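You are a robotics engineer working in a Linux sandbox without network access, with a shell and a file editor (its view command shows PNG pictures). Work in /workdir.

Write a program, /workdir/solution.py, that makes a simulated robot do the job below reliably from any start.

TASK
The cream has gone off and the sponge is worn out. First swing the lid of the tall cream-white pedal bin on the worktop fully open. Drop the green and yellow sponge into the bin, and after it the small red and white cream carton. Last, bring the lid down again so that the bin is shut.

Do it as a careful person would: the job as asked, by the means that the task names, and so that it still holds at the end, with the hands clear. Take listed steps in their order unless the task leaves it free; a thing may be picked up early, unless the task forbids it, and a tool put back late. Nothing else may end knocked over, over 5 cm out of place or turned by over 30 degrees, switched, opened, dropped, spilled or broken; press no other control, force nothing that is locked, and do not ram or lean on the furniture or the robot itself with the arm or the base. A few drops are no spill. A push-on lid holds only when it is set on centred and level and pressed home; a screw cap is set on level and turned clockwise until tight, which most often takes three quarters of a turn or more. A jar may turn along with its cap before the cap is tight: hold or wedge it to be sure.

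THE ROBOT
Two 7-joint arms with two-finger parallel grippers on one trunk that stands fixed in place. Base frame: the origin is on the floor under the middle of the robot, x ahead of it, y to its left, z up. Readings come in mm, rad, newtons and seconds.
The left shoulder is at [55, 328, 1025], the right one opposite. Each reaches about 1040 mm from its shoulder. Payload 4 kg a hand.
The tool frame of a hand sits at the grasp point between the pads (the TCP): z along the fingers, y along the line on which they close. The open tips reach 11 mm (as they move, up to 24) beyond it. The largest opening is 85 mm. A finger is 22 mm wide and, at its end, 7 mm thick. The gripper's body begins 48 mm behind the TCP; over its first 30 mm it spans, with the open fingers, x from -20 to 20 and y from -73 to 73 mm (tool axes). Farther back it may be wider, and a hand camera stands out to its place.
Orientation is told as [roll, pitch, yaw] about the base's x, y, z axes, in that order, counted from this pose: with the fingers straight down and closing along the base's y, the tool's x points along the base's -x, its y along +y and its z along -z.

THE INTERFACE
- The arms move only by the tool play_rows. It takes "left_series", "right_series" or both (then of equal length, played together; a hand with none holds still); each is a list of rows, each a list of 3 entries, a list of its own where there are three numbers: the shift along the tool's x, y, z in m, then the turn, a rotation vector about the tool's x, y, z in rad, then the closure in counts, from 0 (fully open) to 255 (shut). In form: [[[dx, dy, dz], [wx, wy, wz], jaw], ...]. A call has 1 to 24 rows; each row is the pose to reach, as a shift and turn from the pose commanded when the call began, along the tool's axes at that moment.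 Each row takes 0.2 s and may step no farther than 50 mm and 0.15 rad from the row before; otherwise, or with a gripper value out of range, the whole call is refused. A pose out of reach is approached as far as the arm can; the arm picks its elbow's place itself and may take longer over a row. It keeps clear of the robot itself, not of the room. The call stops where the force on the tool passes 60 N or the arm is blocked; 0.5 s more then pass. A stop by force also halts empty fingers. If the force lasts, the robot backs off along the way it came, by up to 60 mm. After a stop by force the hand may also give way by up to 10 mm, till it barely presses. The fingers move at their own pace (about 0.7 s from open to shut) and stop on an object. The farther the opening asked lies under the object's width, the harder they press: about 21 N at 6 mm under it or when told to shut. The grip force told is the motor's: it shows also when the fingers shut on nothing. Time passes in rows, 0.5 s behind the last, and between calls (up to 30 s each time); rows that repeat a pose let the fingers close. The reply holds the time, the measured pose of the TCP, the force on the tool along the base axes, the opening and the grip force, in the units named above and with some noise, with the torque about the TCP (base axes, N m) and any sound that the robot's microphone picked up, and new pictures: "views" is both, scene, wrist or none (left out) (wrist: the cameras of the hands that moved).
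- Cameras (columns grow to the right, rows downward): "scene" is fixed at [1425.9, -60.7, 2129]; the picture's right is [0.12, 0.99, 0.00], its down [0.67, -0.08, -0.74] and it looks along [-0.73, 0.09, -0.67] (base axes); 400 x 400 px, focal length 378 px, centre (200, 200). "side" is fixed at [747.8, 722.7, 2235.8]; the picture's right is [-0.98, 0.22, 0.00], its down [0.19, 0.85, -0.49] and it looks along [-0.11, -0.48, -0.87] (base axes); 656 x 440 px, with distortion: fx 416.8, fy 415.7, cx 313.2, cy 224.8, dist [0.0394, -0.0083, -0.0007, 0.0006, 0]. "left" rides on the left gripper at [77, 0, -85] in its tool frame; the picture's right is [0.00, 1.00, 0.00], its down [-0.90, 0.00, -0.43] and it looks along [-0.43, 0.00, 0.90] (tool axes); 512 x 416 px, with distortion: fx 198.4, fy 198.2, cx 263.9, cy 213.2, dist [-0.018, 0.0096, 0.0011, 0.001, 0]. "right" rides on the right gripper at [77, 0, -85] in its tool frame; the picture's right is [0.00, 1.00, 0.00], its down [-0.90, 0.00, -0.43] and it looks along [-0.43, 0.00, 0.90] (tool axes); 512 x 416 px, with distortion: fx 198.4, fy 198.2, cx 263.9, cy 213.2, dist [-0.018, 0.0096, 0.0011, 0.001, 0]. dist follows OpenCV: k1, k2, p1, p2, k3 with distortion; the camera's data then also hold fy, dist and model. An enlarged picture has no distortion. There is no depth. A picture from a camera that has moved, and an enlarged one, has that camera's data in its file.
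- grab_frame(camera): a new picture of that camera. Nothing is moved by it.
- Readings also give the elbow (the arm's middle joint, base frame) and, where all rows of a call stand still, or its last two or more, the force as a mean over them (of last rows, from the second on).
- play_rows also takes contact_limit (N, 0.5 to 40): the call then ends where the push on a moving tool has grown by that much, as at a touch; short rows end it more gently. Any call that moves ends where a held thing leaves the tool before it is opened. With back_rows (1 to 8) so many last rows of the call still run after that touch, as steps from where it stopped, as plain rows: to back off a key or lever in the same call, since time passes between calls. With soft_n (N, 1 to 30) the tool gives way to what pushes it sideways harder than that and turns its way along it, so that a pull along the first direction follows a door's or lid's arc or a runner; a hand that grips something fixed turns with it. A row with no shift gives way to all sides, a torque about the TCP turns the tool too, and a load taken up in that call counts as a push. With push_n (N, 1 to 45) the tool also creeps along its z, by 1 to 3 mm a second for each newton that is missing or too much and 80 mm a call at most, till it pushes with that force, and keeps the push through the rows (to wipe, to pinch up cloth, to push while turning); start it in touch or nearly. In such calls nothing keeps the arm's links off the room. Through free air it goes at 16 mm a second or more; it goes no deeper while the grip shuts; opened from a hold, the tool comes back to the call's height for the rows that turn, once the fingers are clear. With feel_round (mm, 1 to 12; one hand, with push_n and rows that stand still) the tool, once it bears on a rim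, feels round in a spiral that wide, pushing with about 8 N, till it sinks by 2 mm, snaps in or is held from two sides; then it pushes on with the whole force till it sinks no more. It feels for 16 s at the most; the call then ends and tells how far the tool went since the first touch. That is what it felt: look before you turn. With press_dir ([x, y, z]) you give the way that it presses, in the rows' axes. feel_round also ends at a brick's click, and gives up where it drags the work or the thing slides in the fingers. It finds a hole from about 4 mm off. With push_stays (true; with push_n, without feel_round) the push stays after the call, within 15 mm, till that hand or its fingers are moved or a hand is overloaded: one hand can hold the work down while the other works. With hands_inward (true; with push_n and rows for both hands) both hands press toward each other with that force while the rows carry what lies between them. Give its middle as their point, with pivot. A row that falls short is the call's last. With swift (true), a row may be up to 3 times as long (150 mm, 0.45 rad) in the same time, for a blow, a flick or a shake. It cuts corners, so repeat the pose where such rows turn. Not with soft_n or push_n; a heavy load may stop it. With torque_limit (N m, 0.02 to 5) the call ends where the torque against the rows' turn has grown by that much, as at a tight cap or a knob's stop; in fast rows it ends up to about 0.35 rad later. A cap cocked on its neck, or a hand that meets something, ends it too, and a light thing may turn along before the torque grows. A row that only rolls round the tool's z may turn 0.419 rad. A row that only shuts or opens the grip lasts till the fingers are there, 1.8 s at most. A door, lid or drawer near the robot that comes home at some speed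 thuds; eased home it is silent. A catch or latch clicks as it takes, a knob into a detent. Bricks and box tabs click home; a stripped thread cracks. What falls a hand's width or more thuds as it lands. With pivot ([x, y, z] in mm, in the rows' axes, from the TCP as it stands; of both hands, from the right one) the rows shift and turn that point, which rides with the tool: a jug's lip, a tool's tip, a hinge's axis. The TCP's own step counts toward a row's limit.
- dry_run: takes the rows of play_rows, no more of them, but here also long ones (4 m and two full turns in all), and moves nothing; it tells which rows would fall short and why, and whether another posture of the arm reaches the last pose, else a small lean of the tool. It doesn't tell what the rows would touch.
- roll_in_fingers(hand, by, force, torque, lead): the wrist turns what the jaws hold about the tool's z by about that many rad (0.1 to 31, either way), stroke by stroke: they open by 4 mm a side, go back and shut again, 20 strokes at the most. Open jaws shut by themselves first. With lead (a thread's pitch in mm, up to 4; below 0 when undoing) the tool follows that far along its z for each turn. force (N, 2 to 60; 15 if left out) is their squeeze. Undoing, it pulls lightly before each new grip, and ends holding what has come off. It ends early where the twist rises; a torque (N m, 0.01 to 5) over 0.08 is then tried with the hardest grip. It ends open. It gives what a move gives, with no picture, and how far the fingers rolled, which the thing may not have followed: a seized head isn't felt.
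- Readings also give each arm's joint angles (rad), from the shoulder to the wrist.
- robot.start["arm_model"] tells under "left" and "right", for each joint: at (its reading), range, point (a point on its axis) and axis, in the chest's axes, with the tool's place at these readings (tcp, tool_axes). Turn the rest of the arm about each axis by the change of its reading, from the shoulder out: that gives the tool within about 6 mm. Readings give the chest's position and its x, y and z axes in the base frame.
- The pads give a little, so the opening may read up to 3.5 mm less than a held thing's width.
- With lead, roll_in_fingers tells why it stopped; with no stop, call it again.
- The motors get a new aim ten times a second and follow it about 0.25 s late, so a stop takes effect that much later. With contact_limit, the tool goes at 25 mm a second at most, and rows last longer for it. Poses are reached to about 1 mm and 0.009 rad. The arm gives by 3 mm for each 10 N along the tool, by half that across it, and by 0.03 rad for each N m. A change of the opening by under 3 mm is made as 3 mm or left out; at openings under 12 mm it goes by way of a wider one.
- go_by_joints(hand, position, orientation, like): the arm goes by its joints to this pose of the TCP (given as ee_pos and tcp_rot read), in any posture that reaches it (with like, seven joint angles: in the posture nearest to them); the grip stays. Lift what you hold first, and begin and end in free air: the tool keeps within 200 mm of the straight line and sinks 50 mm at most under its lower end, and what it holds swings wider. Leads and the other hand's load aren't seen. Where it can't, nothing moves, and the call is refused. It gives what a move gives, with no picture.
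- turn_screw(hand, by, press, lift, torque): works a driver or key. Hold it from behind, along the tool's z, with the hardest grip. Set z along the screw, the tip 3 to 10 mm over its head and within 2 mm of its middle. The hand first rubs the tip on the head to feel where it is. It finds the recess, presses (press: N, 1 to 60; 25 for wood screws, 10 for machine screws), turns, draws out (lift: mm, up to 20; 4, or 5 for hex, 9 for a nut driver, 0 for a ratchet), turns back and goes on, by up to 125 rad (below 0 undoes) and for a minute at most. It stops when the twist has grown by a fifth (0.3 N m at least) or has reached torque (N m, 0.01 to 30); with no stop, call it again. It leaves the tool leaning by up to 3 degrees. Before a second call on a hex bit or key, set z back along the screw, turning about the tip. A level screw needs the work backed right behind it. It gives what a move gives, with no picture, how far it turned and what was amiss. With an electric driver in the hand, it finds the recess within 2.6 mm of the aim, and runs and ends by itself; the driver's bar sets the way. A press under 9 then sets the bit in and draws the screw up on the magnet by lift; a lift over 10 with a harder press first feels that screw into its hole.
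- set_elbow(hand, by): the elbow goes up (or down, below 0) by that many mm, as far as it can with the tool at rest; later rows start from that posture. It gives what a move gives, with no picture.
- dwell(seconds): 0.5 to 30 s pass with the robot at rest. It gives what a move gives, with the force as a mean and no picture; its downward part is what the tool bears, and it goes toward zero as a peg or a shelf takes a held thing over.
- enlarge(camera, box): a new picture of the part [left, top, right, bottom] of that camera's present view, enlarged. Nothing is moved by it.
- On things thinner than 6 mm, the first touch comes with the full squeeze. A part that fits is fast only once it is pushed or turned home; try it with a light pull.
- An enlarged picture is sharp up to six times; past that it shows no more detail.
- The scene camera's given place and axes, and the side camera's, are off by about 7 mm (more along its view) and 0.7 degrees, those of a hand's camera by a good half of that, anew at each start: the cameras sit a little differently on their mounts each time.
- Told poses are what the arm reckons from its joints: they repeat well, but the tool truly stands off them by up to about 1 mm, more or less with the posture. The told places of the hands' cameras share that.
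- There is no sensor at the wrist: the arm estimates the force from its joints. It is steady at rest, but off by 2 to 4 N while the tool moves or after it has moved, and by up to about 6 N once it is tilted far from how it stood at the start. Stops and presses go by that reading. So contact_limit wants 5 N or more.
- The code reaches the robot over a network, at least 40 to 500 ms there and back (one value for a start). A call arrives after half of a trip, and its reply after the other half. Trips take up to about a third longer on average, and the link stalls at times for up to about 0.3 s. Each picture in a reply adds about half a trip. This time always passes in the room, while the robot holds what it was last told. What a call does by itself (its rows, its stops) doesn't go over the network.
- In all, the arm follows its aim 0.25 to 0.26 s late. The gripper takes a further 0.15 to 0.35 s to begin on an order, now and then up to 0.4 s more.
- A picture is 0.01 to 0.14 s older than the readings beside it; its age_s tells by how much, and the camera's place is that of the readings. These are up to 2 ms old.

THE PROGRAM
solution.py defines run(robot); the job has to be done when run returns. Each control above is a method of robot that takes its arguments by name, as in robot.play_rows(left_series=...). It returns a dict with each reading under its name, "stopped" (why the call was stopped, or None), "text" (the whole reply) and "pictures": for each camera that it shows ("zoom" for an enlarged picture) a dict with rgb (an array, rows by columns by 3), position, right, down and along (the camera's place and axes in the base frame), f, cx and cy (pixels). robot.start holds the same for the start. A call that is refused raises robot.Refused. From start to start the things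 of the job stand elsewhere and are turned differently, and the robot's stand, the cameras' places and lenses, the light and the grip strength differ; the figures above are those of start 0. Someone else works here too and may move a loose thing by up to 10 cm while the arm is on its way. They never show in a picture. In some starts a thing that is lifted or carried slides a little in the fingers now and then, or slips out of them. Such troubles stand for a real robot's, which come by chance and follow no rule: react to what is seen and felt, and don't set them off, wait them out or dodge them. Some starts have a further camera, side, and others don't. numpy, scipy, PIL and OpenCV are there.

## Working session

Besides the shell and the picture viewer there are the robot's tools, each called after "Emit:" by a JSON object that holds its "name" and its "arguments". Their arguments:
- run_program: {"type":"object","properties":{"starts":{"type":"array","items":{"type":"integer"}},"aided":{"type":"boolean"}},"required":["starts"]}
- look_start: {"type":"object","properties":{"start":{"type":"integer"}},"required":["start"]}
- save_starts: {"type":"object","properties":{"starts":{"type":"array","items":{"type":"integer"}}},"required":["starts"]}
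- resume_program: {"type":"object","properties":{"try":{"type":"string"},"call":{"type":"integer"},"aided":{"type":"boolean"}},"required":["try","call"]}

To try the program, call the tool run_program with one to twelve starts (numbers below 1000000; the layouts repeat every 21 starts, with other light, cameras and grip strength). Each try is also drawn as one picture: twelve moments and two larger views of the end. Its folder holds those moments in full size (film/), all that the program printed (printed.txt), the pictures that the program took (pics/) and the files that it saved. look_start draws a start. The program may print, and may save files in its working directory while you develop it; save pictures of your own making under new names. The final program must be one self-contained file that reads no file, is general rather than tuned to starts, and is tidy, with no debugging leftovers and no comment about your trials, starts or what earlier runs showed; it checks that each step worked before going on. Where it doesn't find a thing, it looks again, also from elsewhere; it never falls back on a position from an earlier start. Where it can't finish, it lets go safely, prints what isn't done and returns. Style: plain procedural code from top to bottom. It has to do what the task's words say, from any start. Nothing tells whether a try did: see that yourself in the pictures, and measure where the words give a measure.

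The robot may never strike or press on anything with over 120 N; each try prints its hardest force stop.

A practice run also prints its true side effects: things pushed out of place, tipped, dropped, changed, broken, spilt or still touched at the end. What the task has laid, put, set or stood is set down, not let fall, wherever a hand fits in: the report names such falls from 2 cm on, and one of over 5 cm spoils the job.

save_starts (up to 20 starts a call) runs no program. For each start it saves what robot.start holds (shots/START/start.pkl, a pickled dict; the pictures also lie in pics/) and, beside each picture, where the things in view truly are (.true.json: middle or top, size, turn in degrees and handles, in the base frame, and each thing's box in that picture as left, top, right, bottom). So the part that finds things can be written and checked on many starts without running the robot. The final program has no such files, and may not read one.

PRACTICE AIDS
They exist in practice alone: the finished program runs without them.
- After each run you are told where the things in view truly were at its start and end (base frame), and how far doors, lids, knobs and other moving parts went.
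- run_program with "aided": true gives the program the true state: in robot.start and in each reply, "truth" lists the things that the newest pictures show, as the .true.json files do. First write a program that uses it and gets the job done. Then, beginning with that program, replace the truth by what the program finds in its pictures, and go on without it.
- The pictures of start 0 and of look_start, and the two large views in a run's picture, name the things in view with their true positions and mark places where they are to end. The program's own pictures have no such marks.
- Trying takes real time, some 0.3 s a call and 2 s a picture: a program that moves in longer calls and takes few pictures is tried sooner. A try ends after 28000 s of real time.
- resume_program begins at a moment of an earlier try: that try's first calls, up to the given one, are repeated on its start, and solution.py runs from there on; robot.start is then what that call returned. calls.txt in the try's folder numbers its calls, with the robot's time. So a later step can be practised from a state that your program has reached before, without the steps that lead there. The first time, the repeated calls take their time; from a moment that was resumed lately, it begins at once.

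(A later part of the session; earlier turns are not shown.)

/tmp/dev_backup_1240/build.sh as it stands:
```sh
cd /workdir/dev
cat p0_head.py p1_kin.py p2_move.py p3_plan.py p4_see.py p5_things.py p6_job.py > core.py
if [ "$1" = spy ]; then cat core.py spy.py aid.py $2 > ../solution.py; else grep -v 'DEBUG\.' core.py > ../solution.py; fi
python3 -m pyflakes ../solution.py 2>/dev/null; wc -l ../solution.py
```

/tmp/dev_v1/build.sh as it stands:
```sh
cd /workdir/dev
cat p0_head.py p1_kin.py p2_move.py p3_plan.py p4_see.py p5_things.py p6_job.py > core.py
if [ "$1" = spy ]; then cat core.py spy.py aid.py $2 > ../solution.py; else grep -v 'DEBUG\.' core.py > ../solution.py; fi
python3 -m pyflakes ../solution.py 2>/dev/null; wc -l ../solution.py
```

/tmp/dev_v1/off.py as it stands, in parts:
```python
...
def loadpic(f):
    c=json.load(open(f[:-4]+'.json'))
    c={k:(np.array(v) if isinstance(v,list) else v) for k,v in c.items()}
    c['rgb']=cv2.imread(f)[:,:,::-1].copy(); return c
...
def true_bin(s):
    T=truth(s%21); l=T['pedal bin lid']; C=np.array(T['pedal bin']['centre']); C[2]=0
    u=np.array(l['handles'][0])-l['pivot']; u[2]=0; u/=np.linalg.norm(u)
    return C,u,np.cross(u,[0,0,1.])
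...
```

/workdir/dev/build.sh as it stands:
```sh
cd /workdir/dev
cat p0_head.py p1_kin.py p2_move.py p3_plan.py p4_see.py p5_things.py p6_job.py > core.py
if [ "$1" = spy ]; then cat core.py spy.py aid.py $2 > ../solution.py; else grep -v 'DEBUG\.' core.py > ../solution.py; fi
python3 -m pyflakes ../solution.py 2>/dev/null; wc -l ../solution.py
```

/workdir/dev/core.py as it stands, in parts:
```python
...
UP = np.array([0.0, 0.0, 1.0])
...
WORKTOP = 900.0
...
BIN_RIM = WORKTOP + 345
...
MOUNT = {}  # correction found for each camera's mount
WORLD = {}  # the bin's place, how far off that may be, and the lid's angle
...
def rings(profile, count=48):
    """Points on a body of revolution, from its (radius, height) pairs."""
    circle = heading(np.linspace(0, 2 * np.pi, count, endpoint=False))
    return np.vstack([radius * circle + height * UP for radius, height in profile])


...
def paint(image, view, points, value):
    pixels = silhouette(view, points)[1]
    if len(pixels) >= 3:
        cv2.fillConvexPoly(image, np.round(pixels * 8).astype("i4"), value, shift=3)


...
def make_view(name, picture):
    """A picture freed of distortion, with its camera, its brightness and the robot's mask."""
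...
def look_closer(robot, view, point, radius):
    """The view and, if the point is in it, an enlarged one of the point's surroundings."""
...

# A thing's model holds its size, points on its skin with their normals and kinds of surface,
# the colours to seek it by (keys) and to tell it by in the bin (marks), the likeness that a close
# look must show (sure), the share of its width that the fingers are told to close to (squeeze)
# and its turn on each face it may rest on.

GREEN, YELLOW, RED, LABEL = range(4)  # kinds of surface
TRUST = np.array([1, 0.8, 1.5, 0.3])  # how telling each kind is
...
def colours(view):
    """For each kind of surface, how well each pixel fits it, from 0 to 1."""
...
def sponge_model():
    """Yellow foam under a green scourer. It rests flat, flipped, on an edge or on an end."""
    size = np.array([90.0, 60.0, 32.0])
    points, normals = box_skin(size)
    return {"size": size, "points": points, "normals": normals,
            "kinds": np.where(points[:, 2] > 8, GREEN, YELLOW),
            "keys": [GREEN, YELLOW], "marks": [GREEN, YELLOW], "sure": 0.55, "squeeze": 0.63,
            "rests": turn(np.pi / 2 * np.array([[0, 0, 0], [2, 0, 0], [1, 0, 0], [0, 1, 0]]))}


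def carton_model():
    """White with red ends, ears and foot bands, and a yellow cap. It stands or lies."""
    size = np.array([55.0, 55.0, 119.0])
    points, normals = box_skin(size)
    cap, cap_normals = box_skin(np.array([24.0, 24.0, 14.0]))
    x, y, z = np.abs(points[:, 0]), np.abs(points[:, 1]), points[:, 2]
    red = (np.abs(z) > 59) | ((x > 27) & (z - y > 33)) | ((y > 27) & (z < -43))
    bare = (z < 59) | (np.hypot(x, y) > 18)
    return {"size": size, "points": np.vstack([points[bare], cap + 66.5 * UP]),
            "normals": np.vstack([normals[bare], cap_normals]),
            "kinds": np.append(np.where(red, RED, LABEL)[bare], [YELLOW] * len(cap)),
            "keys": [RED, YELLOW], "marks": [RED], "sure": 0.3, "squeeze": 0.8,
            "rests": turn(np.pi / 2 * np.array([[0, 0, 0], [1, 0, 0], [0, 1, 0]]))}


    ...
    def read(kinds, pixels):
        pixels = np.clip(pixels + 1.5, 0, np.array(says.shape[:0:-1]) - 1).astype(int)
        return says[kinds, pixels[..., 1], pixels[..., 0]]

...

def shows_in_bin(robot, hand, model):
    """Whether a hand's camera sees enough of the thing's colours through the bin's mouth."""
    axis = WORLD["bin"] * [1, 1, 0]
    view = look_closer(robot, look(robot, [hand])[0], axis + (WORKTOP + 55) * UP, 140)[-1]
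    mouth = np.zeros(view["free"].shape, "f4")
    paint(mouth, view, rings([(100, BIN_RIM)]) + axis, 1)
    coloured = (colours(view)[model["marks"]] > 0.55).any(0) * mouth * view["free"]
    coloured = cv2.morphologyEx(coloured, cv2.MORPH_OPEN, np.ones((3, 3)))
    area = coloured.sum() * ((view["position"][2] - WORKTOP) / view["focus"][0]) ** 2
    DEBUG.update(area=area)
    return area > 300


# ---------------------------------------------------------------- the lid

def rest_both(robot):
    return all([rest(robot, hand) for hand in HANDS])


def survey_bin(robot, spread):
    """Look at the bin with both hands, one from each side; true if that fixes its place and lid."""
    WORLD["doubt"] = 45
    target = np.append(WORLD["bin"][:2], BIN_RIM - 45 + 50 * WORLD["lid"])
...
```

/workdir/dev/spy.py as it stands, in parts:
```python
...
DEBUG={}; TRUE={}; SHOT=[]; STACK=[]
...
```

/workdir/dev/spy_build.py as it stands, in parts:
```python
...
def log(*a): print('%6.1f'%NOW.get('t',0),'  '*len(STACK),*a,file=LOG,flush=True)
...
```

View /tmp/ib0.png

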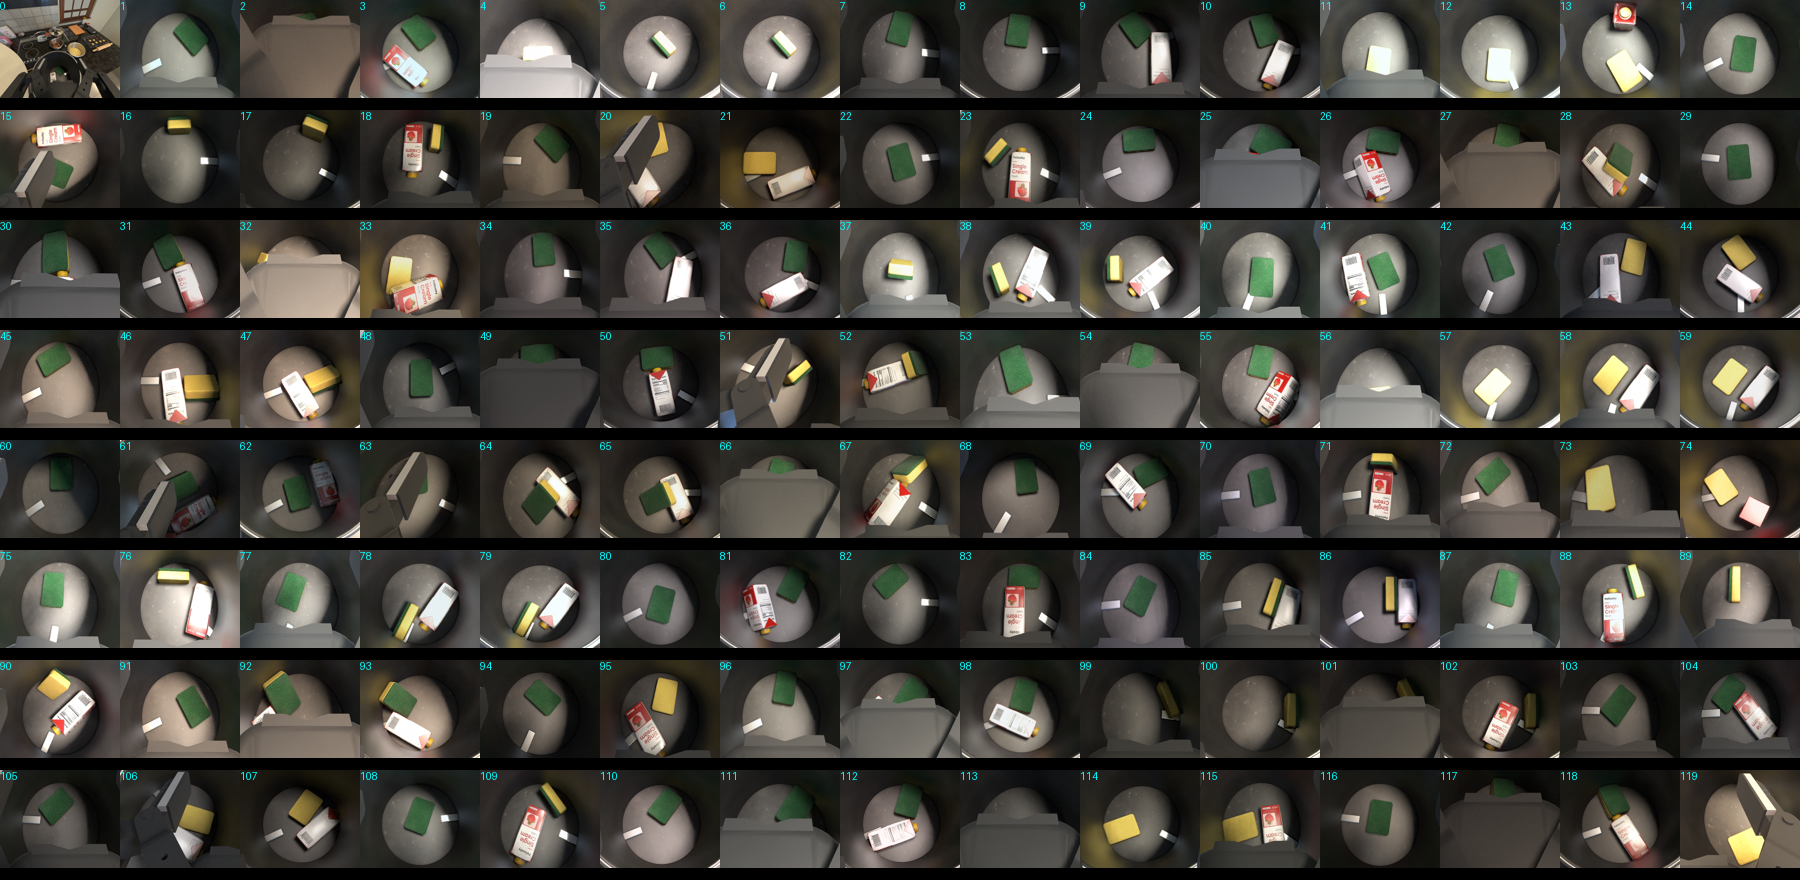

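View /tmp/ib1.png

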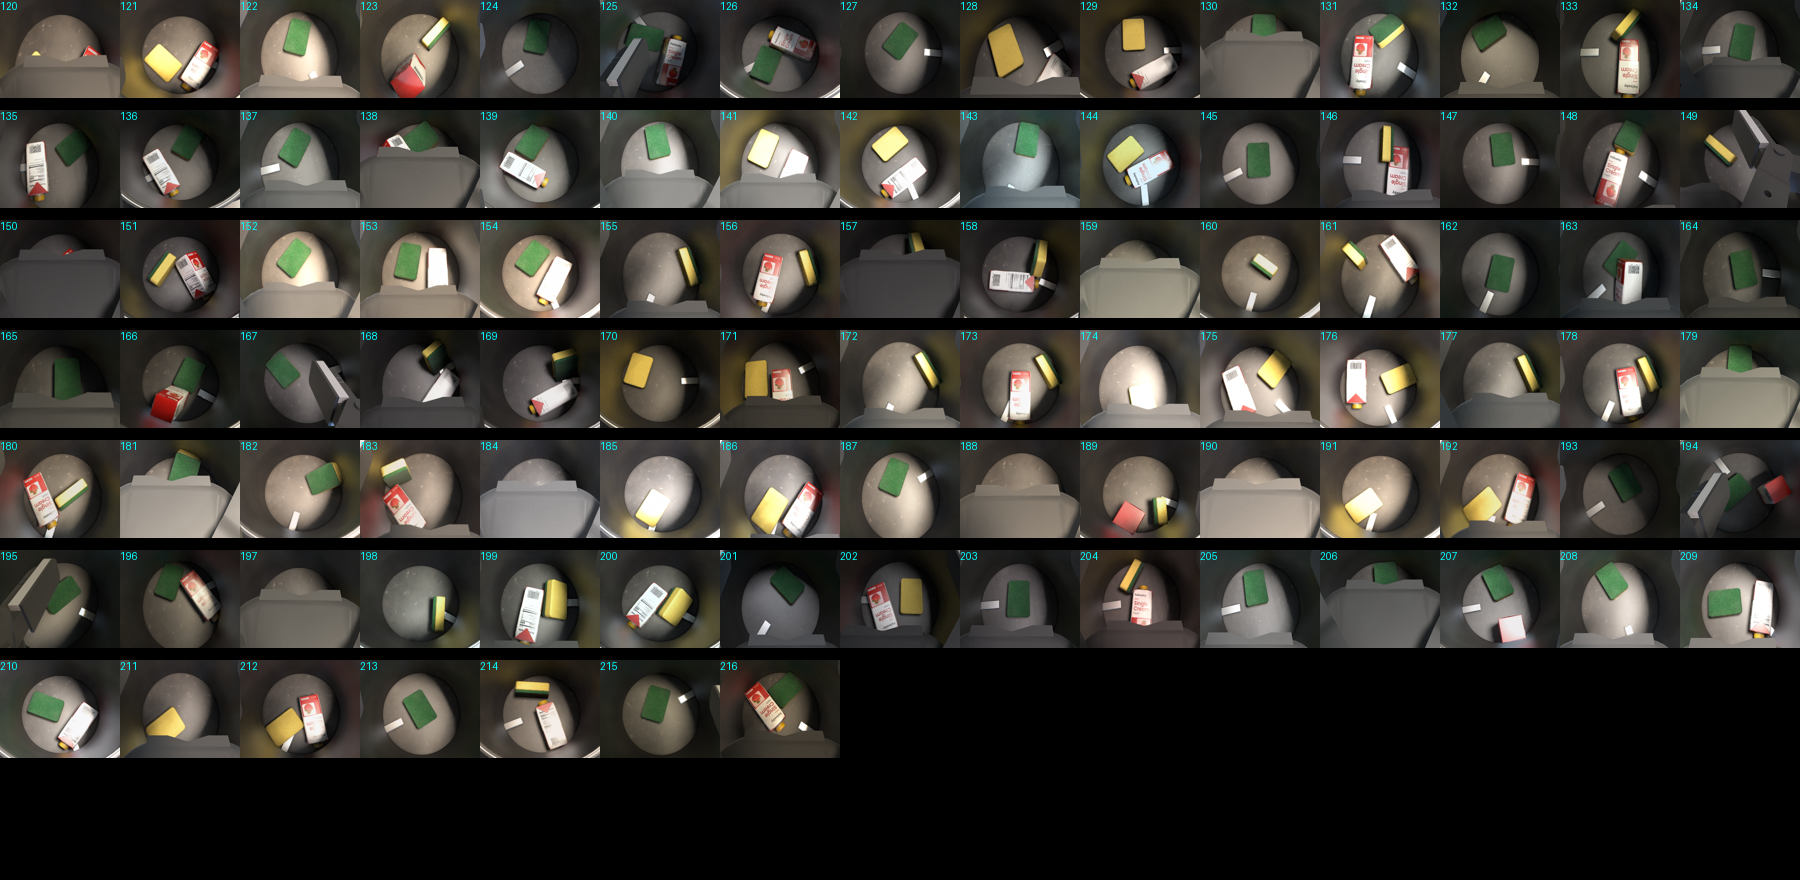

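```bash
cd /workdir/dev && cat > ib2.py <<'E'
import off,pickle
exec(open('core.py').read())
items=pickle.load(open('/tmp/ib.pkl','rb'))
C=set([3,9,10,13,15,18,21,23,26,28,31,33,35,36,38,39,41,43,44,46,47,50,52,55,58,59,61,62,64,65,67,69,71,74,76,78,79,81,83,85,86,88,90,93,95,98,102,104,107,109,112,115,118,121,123,125,126,129,131,133,135,136,139,141,142,144,146,148,151,153,154,156,158,161,163,166,168,169,171,173,175,176,178,180,183,186,189,192,194,196,199,200,202,204,207,209,210,212,214,216])
PART=set([0,20,30,92,97,106,120,128,138,150])
BIN={s:off.true_bin(s)[0] for s in range(21)}
robot_mask=lambda v:np.ones(v['rgb'].shape[:2],'f4')
MOUNT['x']=np.zeros(6)
def feats(f,s):
    view=make_view('x',off.loadpic(f)); axis=BIN[s%21]
    mouth=np.zeros(view['free'].shape,'f4'); paint(mouth,view,rings([(100,BIN_RIM)])+axis,1)
    sc=((view["position"][2] - WORKTOP) / view["focus"][0]) ** 2
    def area(m): return cv2.morphologyEx((m*mouth).astype('f4'),cv2.MORPH_OPEN,np.ones((3,3))).sum()*sc
    col=colours(view)
    rgb=cv2.GaussianBlur(view['rgb'].astype('f4'),(0,0),1.0)
    L=np.log(rgb+25); red=L[...,0]-L[...,1]; yel=L[...,1]-L[...,2]
    lit=(mouth>0)
    red-=np.median(red[lit]); yel-=np.median(yel[lit])
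    out=[area(col[RED]>.55),area((col[[GREEN,YELLOW]]>.55).any(0))]
    for t in (.08,.1,.13): out.append(area(red-np.maximum(yel,0)>t))
    out.append(area((-red>.15)|(yel>.12)))
    return out
F=np.array([feats(*i) for i in items]); np.set_printoptions(suppress=True,linewidth=200,precision=0)
pickle.dump(F,open('/tmp/F.pkl','wb'))
isC=np.array([k in C for k in range(len(F))]); neg=np.array([k not in C and k not in PART for k in range(len(F))])
for j in (0,2,3,4):
    o=np.argsort(F[:,j]); print(j,'carton low',[(int(k),int(F[k,j])) for k in o if isC[k]][:22]); print('   none high',[(int(k),int(F[k,j])) for k in o[::-1] if neg[k]][:10])
for j in (1,5):
    o=np.argsort(F[:,j]); print(j,'sponge low',[(int(k),int(F[k,j])) for k in o if neg[k]][:24])
E
OMP_NUM_THREADS=1 python3 ib2.py
```

```text
0 carton low [(85, 0), (78, 0), (168, 0), (44, 6), (141, 9), (86, 14), (35, 21), (98, 24), (153, 28), (112, 41), (139, 41), (21, 42), (65, 48), (62, 54), (125, 59), (61, 75), (107, 115), (210, 115), (154, 129), (47, 141), (79, 164), (207, 236)]
   none high [(25, 141), (73, 10), (132, 0), (134, 0), (137, 0), (130, 0), (143, 0), (147, 0), (145, 0), (152, 0)]
2 carton low [(141, 238), (65, 390), (35, 533), (47, 581), (168, 607), (112, 676), (153, 693), (85, 898), (98, 1022), (43, 1052), (214, 1226), (93, 1264), (21, 1321), (129, 1331), (142, 1346), (107, 1362), (200, 1414), (158, 1415), (175, 1435), (50, 1481), (44, 1568), (10, 1596)]
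   none high [(25, 261), (73, 41), (60, 5), (134, 0), (152, 0), (155, 0), (159, 0), (137, 0), (140, 0), (143, 0)]
3 carton low [(141, 97), (65, 282), (153, 324), (35, 398), (47, 401), (168, 417), (85, 556), (112, 563), (98, 678), (21, 771), (43, 895), (93, 1063), (154, 1073), (214, 1124), (175, 1157), (129, 1207), (142, 1225), (107, 1229), (44, 1257), (158, 1273), (86, 1278), (78, 1279)]
   none high [(25, 244), (73, 34), (134, 0), (132, 0), (152, 0), (155, 0), (159, 0), (137, 0), (140, 0), (143, 0)]
4 carton low [(141, 51), (153, 198), (65, 204), (168, 210), (21, 224), (85, 254), (47, 260), (35, 279), (98, 309), (112, 378), (154, 430), (43, 677), (86, 687), (93, 713), (78, 764), (175, 975), (214, 977), (139, 1013), (44, 1058), (142, 1060), (107, 1118), (200, 1143)]
   none high [(25, 231), (73, 31), (134, 0), (132, 0), (152, 0), (155, 0), (159, 0), (137, 0), (140, 0), (143, 0)]
1 sponge low [(99, 0), (113, 0), (197, 0), (188, 0), (190, 0), (184, 0), (159, 0), (101, 56), (56, 190), (4, 410), (2, 930), (100, 953), (11, 1240), (160, 1332), (12, 1455), (157, 2006), (6, 2115), (5, 2267), (17, 2855), (16, 3097), (63, 3294), (117, 3819), (198, 4264), (37, 4545)]
5 sponge low [(113, 0), (190, 0), (188, 0), (184, 0), (197, 131), (159, 295), (63, 1228), (56, 1669), (160, 1900), (101, 3408), (174, 3661), (2, 3777), (12, 3792), (66, 3797), (185, 5374), (32, 5605), (4, 5878), (117, 6635), (89, 6938), (54, 7039), (191, 7593), (49, 7828), (193, 7958), (94, 8137)]
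```

```bash
cd /workdir/dev && python3 - <<'E'
s=open('p5_things.py').read()
a=s.index('def shows_in_bin')
s=s[:a]+'''def shows_in_bin(robot, hand, model):
    """Whether a hand's camera sees enough of the thing's tint through the bin's mouth.

    Tints are taken against the grey inside of the bin, so that they hold in glare and shade.
    """
    axis = WORLD["bin"] * [1, 1, 0]
    view = look_closer(robot, look(robot, [hand])[0], axis + (WORKTOP + 55) * UP, 140)[-1]
    mouth = np.zeros(view["free"].shape, "f4")
    paint(mouth, view, rings([(100, BIN_RIM)]) + axis, 1)
    inside = mouth * view["free"] > 0.5
    if not inside.any():
        return False
    levels = np.log(cv2.GaussianBlur(view["rgb"].astype("f4"), (0, 0), 1.0) + 25)
    tints = (levels - np.median(levels[inside], axis=0)) @ np.transpose(model["tints"])
    tinted = (inside & (tints > 1).all(2)).astype("u1")
    tinted = cv2.morphologyEx(tinted, cv2.MORPH_OPEN, np.ones((3, 3)))
    area = tinted.sum() * ((view["position"][2] - WORKTOP) / view["focus"][0]) ** 2
    DEBUG.update(area=area, tinted=tinted)
    return area > 250


'''
s=s.replace('''"keys": [GREEN, YELLOW], "marks": [GREEN, YELLOW], "sure": 0.55, "squeeze": 0.63,''','''"keys": [GREEN, YELLOW], "tints": [[0, 5, -5]], "sure": 0.55, "squeeze": 0.63,''')
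s=s.replace('''"keys": [RED, YELLOW], "marks": [RED], "sure": 0.3, "squeeze": 0.8,''','''"keys": [RED, YELLOW], "tints": [[11, -11, 0], [11, -22, 11]], "sure": 0.3,
            "squeeze": 0.8,''')
old=s[s.index("# A thing's model"):s.index("GREEN, YELLOW, RED, LABEL =")]
new='''# A thing's model holds its size, points on its skin with their normals and kinds of surface,
# the colours to seek it by (keys), weights on the logarithms of red, green and blue that tell it
# from grey (tints), the likeness that a close look must show (sure), the share of its width that
# the fingers are told to close to (squeeze) and its turn on each face it may rest on.

'''
s=s.replace(old,new)
open('p5_things.py','w').write(s)
E
bash build.sh spy >/dev/null
cat > ib3.py <<'E'
import off,pickle
from PIL import Image,ImageDraw
exec(open('core.py').read()); DEBUG={}
src=open('ib2.py').read().split('\n'); exec('\n'.join(src[2:8]))
def test(f,s,m):
    global look,look_closer
    v=make_view('x',off.loadpic(f)); WORLD['bin']=BIN[s%21]
    look=lambda *a:[v]; look_closer=lambda *a:[v]
    DEBUG.clear(); shows_in_bin(None,'x',m); return DEBUG.get('area',0),DEBUG.get('tinted')
ms=[sponge_model(),carton_model()]
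R=[[test(f,s,m) for m in ms] for f,s in items]
A=np.array([[r[0] for r in x] for x in R])
neg=[k for k in range(len(A)) if k not in C and k not in PART]
print('carton low',sorted((int(A[k,1]),k) for k in C)[:10]); print('none high',sorted((int(A[k,1]),k) for k in neg)[-5:])
print('sponge low',sorted((int(A[k,0]),k) for k in neg)[:22])
W=Image.new('RGB',(15*120,8*110)); d=ImageDraw.Draw(W)
for k,i in enumerate((neg[::2]+sorted(C)[::2])[:120]):
    im=off.loadpic(items[i][0])['rgb']; im[R[i][0][1]>0]=(0,255,255); im[R[i][1][1]>0]=(255,0,255)
    im=Image.fromarray(im); im.thumbnail((120,110)); W.paste(im,((k%15)*120,(k//15)*110)); d.text(((k%15)*120,(k//15)*110),str(i),fill=(255,255,0))
W.save('/tmp/a.png')
E
OMP_NUM_THREADS=1 python3 ib3.py
```

```text
carton low [(106, 141), (376, 21), (417, 65), (671, 168), (675, 47), (897, 112), (972, 85), (1068, 43), (1141, 175), (1147, 214)]
none high [(67530, 19), (98198, 91), (106101, 1), (114193, 53), (120601, 165)]
sponge low [(0, 56), (0, 113), (0, 159), (0, 184), (0, 188), (0, 190), (0, 197), (35, 165), (228, 174), (553, 4), (793, 2), (843, 6), (848, 5), (950, 63), (1081, 160), (1179, 12), (2598, 101), (2778, 57), (3218, 32), (3218, 66), (3474, 11), (3632, 185)]
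```

View /tmp/a.png

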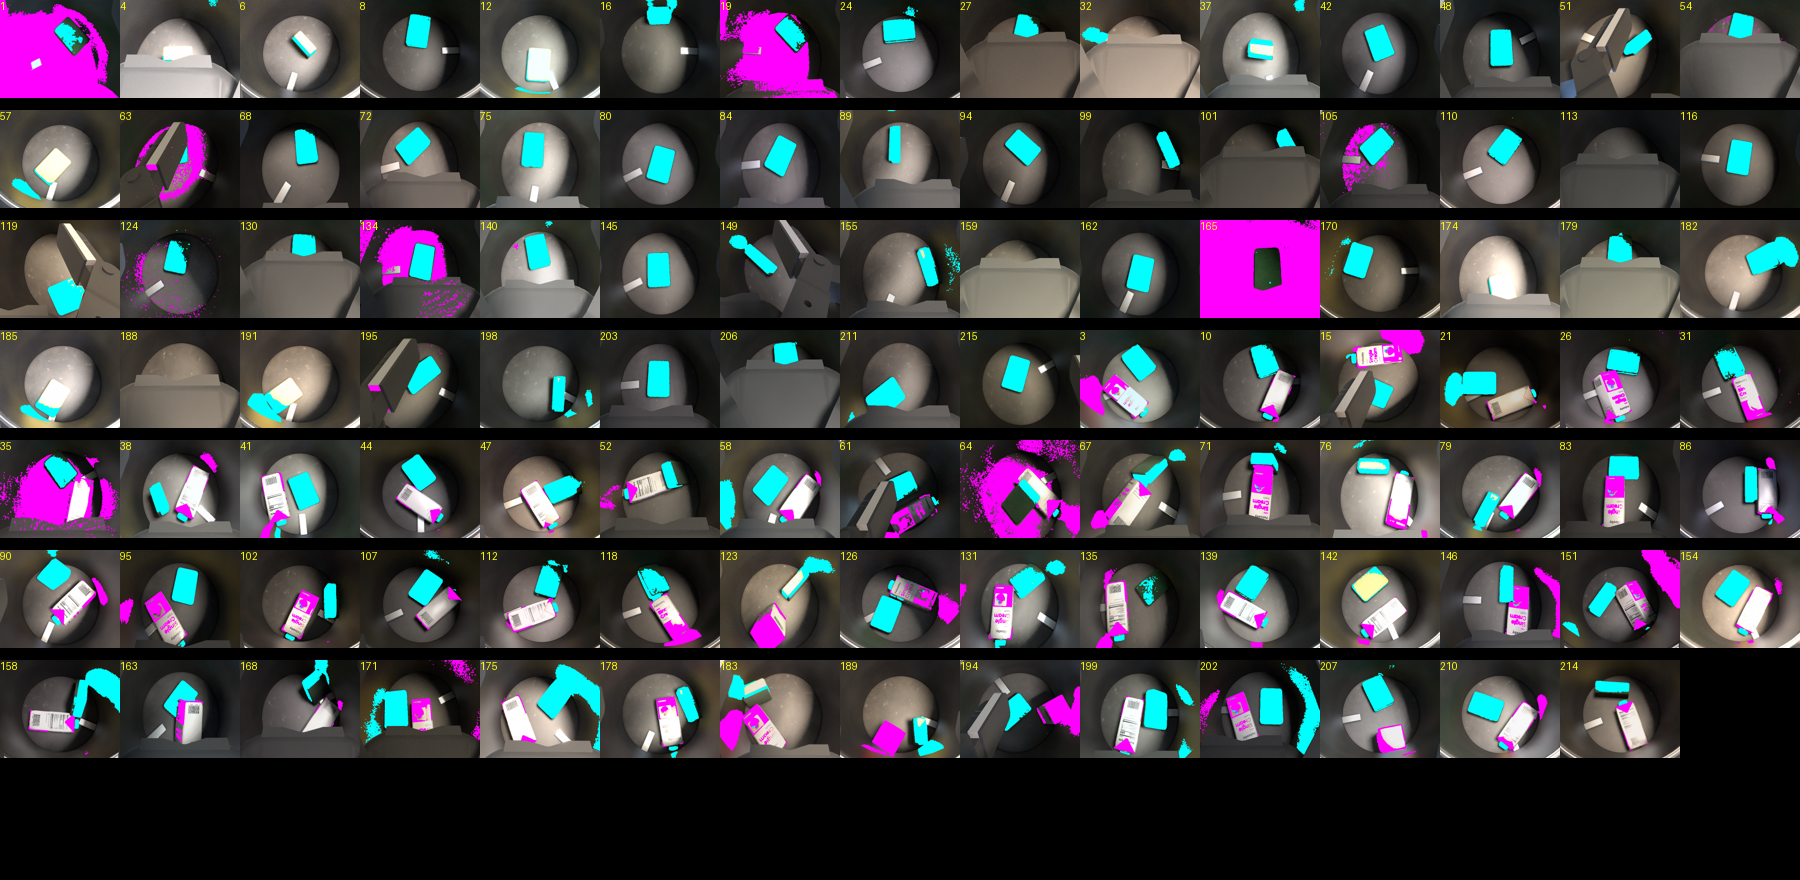

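```bash
cd /workdir/dev && python3 - <<'E'
s=open('p5_things.py').read()
old='''    tints = (levels - np.median(levels[inside], axis=0)) @ np.transpose(model["tints"])
    tinted = (inside & (tints > 1).all(2)).astype("u1")
'''
new='''    tints = levels @ np.transpose(model["tints"])
    tinted = (inside & (tints > np.median(tints[inside], axis=0) + 1).all(2)).astype("u1")
'''
assert old in s
s=s.replace(old,new).replace('[[0, 5, -5]]','[[0, 7, -7]]')
open('p5_things.py','w').write(s)
E
bash build.sh spy >/dev/null; OMP_NUM_THREADS=1 python3 ib3.py
```

```text
carton low [(202, 141), (350, 65), (405, 153), (431, 35), (474, 47), (480, 168), (613, 112), (687, 85), (695, 98), (964, 21)]
none high [(0, 211), (0, 213), (0, 215), (36, 73), (248, 25)]
sponge low [(0, 113), (0, 184), (0, 188), (0, 190), (0, 197), (30, 159), (693, 56), (1174, 63), (1397, 160), (1423, 2), (2241, 174), (2479, 12), (2722, 101), (3339, 4), (3424, 66), (4509, 117), (4703, 185), (4894, 32), (5024, 5), (5150, 6), (5884, 51), (5961, 130)]
```

View /tmp/a.png

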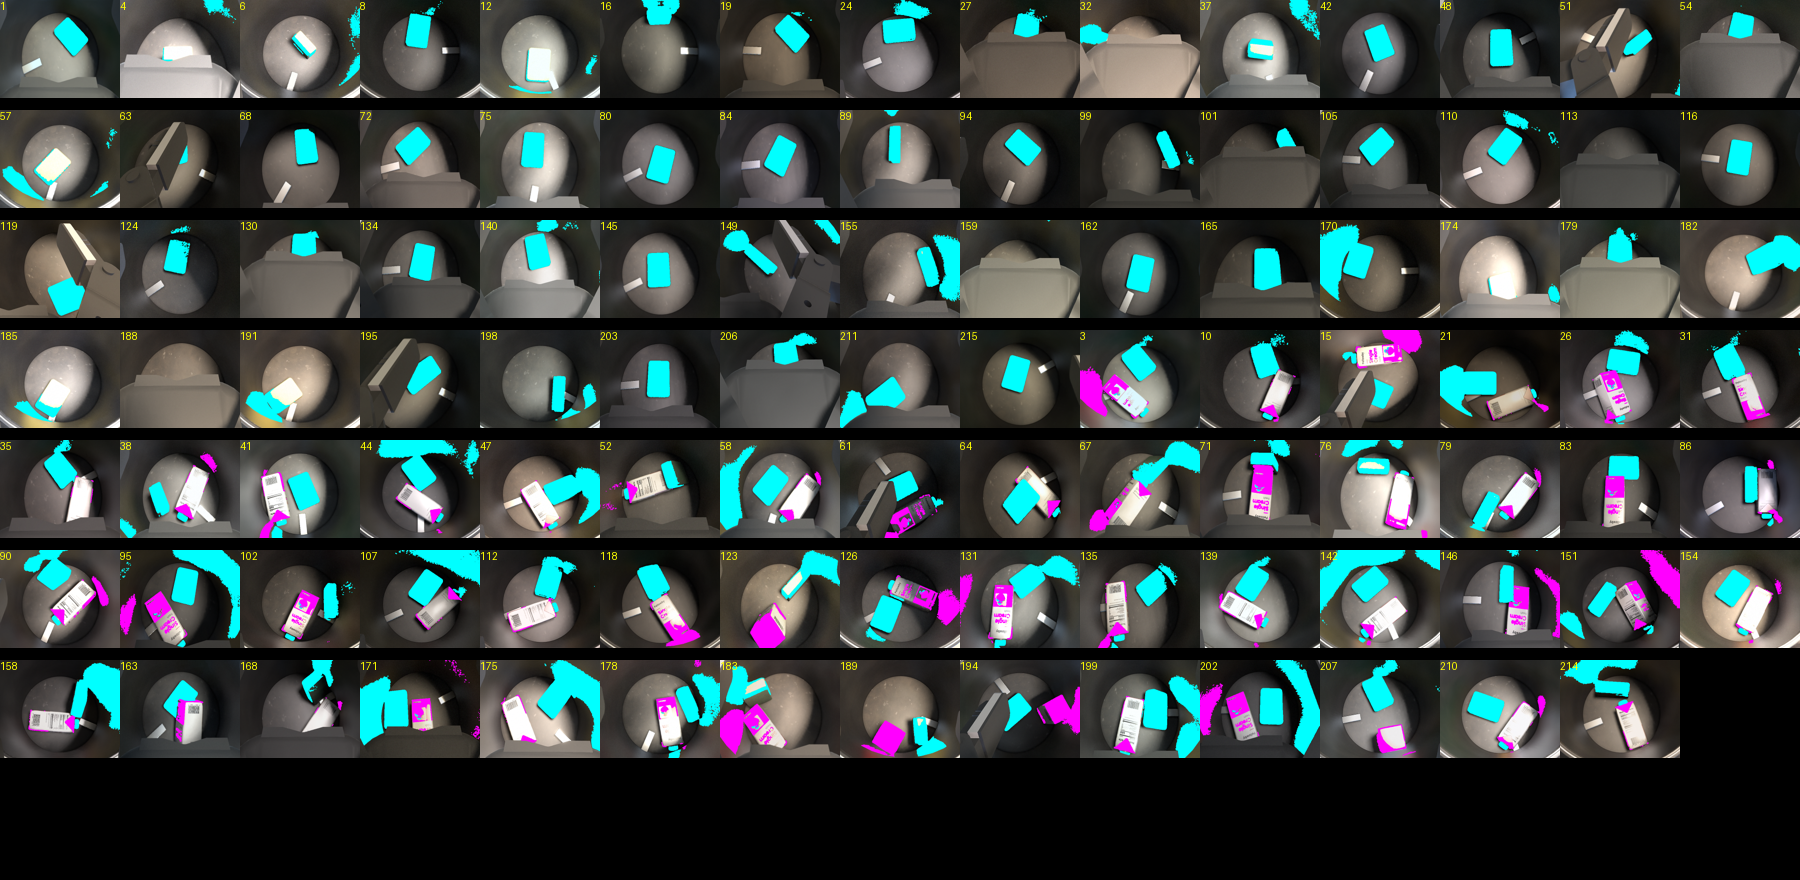

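```bash
cd /workdir/dev && python3 - <<'E'
s=open('p5_things.py').read()
s=s.replace("    if not inside.any():\n","    if inside.mean() < 0.2:\n")
open('p5_things.py','w').write(s)
E
bash build.sh; awk 'length>100{print FILENAME": "FNR": "length}' ../solution.py; grep -nE "DEBUG|truth|pickle|\.json|marks" ../solution.py; cp ../solution.py clean_v4.py; diff clean_v3.py clean_v4.py
```

```text
1544 ../solution.py
892:    hulls = [silhouette(view, points) + tuple(marks) for points, *marks in parts]
1070,1072c1070,1072
< # the colours to seek it by (keys) and to tell it by in the bin (marks), the likeness that a close
< # look must show (sure), the share of its width that the fingers are told to close to (squeeze)
< # and its turn on each face it may rest on.
---
> # the colours to seek it by (keys), weights on the logarithms of red, green and blue that tell it
> # from grey (tints), the likeness that a close look must show (sure), the share of its width that
> # the fingers are told to close to (squeeze) and its turn on each face it may rest on.
1118c1118
<             "keys": [GREEN, YELLOW], "marks": [GREEN, YELLOW], "sure": 0.55, "squeeze": 0.63,
---
>             "keys": [GREEN, YELLOW], "tints": [[0, 7, -7]], "sure": 0.55, "squeeze": 0.63,
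1133c1133,1134
<             "keys": [RED, YELLOW], "marks": [RED], "sure": 0.3, "squeeze": 0.8,
---
>             "keys": [RED, YELLOW], "tints": [[11, -11, 0], [11, -22, 11]], "sure": 0.3,
>             "squeeze": 0.8,
1238c1239,1242
<     """Whether a hand's camera sees enough of the thing's colours through the bin's mouth."""
---
>     """Whether a hand's camera sees enough of the thing's tint through the bin's mouth.
> 
>     Tints are taken against the grey inside of the bin, so that they hold in glare and shade.
>     """
1243,1246c1247,1255
<     coloured = (colours(view)[model["marks"]] > 0.55).any(0) * mouth * view["free"]
<     coloured = cv2.morphologyEx(coloured, cv2.MORPH_OPEN, np.ones((3, 3)))
<     area = coloured.sum() * ((view["position"][2] - WORKTOP) / view["focus"][0]) ** 2
<     return area > 300
---
>     inside = mouth * view["free"] > 0.5
>     if inside.mean() < 0.2:
>         return False
>     levels = np.log(cv2.GaussianBlur(view["rgb"].astype("f4"), (0, 0), 1.0) + 25)
>     tints = levels @ np.transpose(model["tints"])
>     tinted = (inside & (tints > np.median(tints[inside], axis=0) + 1).all(2)).astype("u1")
>     tinted = cv2.morphologyEx(tinted, cv2.MORPH_OPEN, np.ones((3, 3)))
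>     area = tinted.sum() * ((view["position"][2] - WORKTOP) / view["focus"][0]) ** 2
>     return area > 250
```

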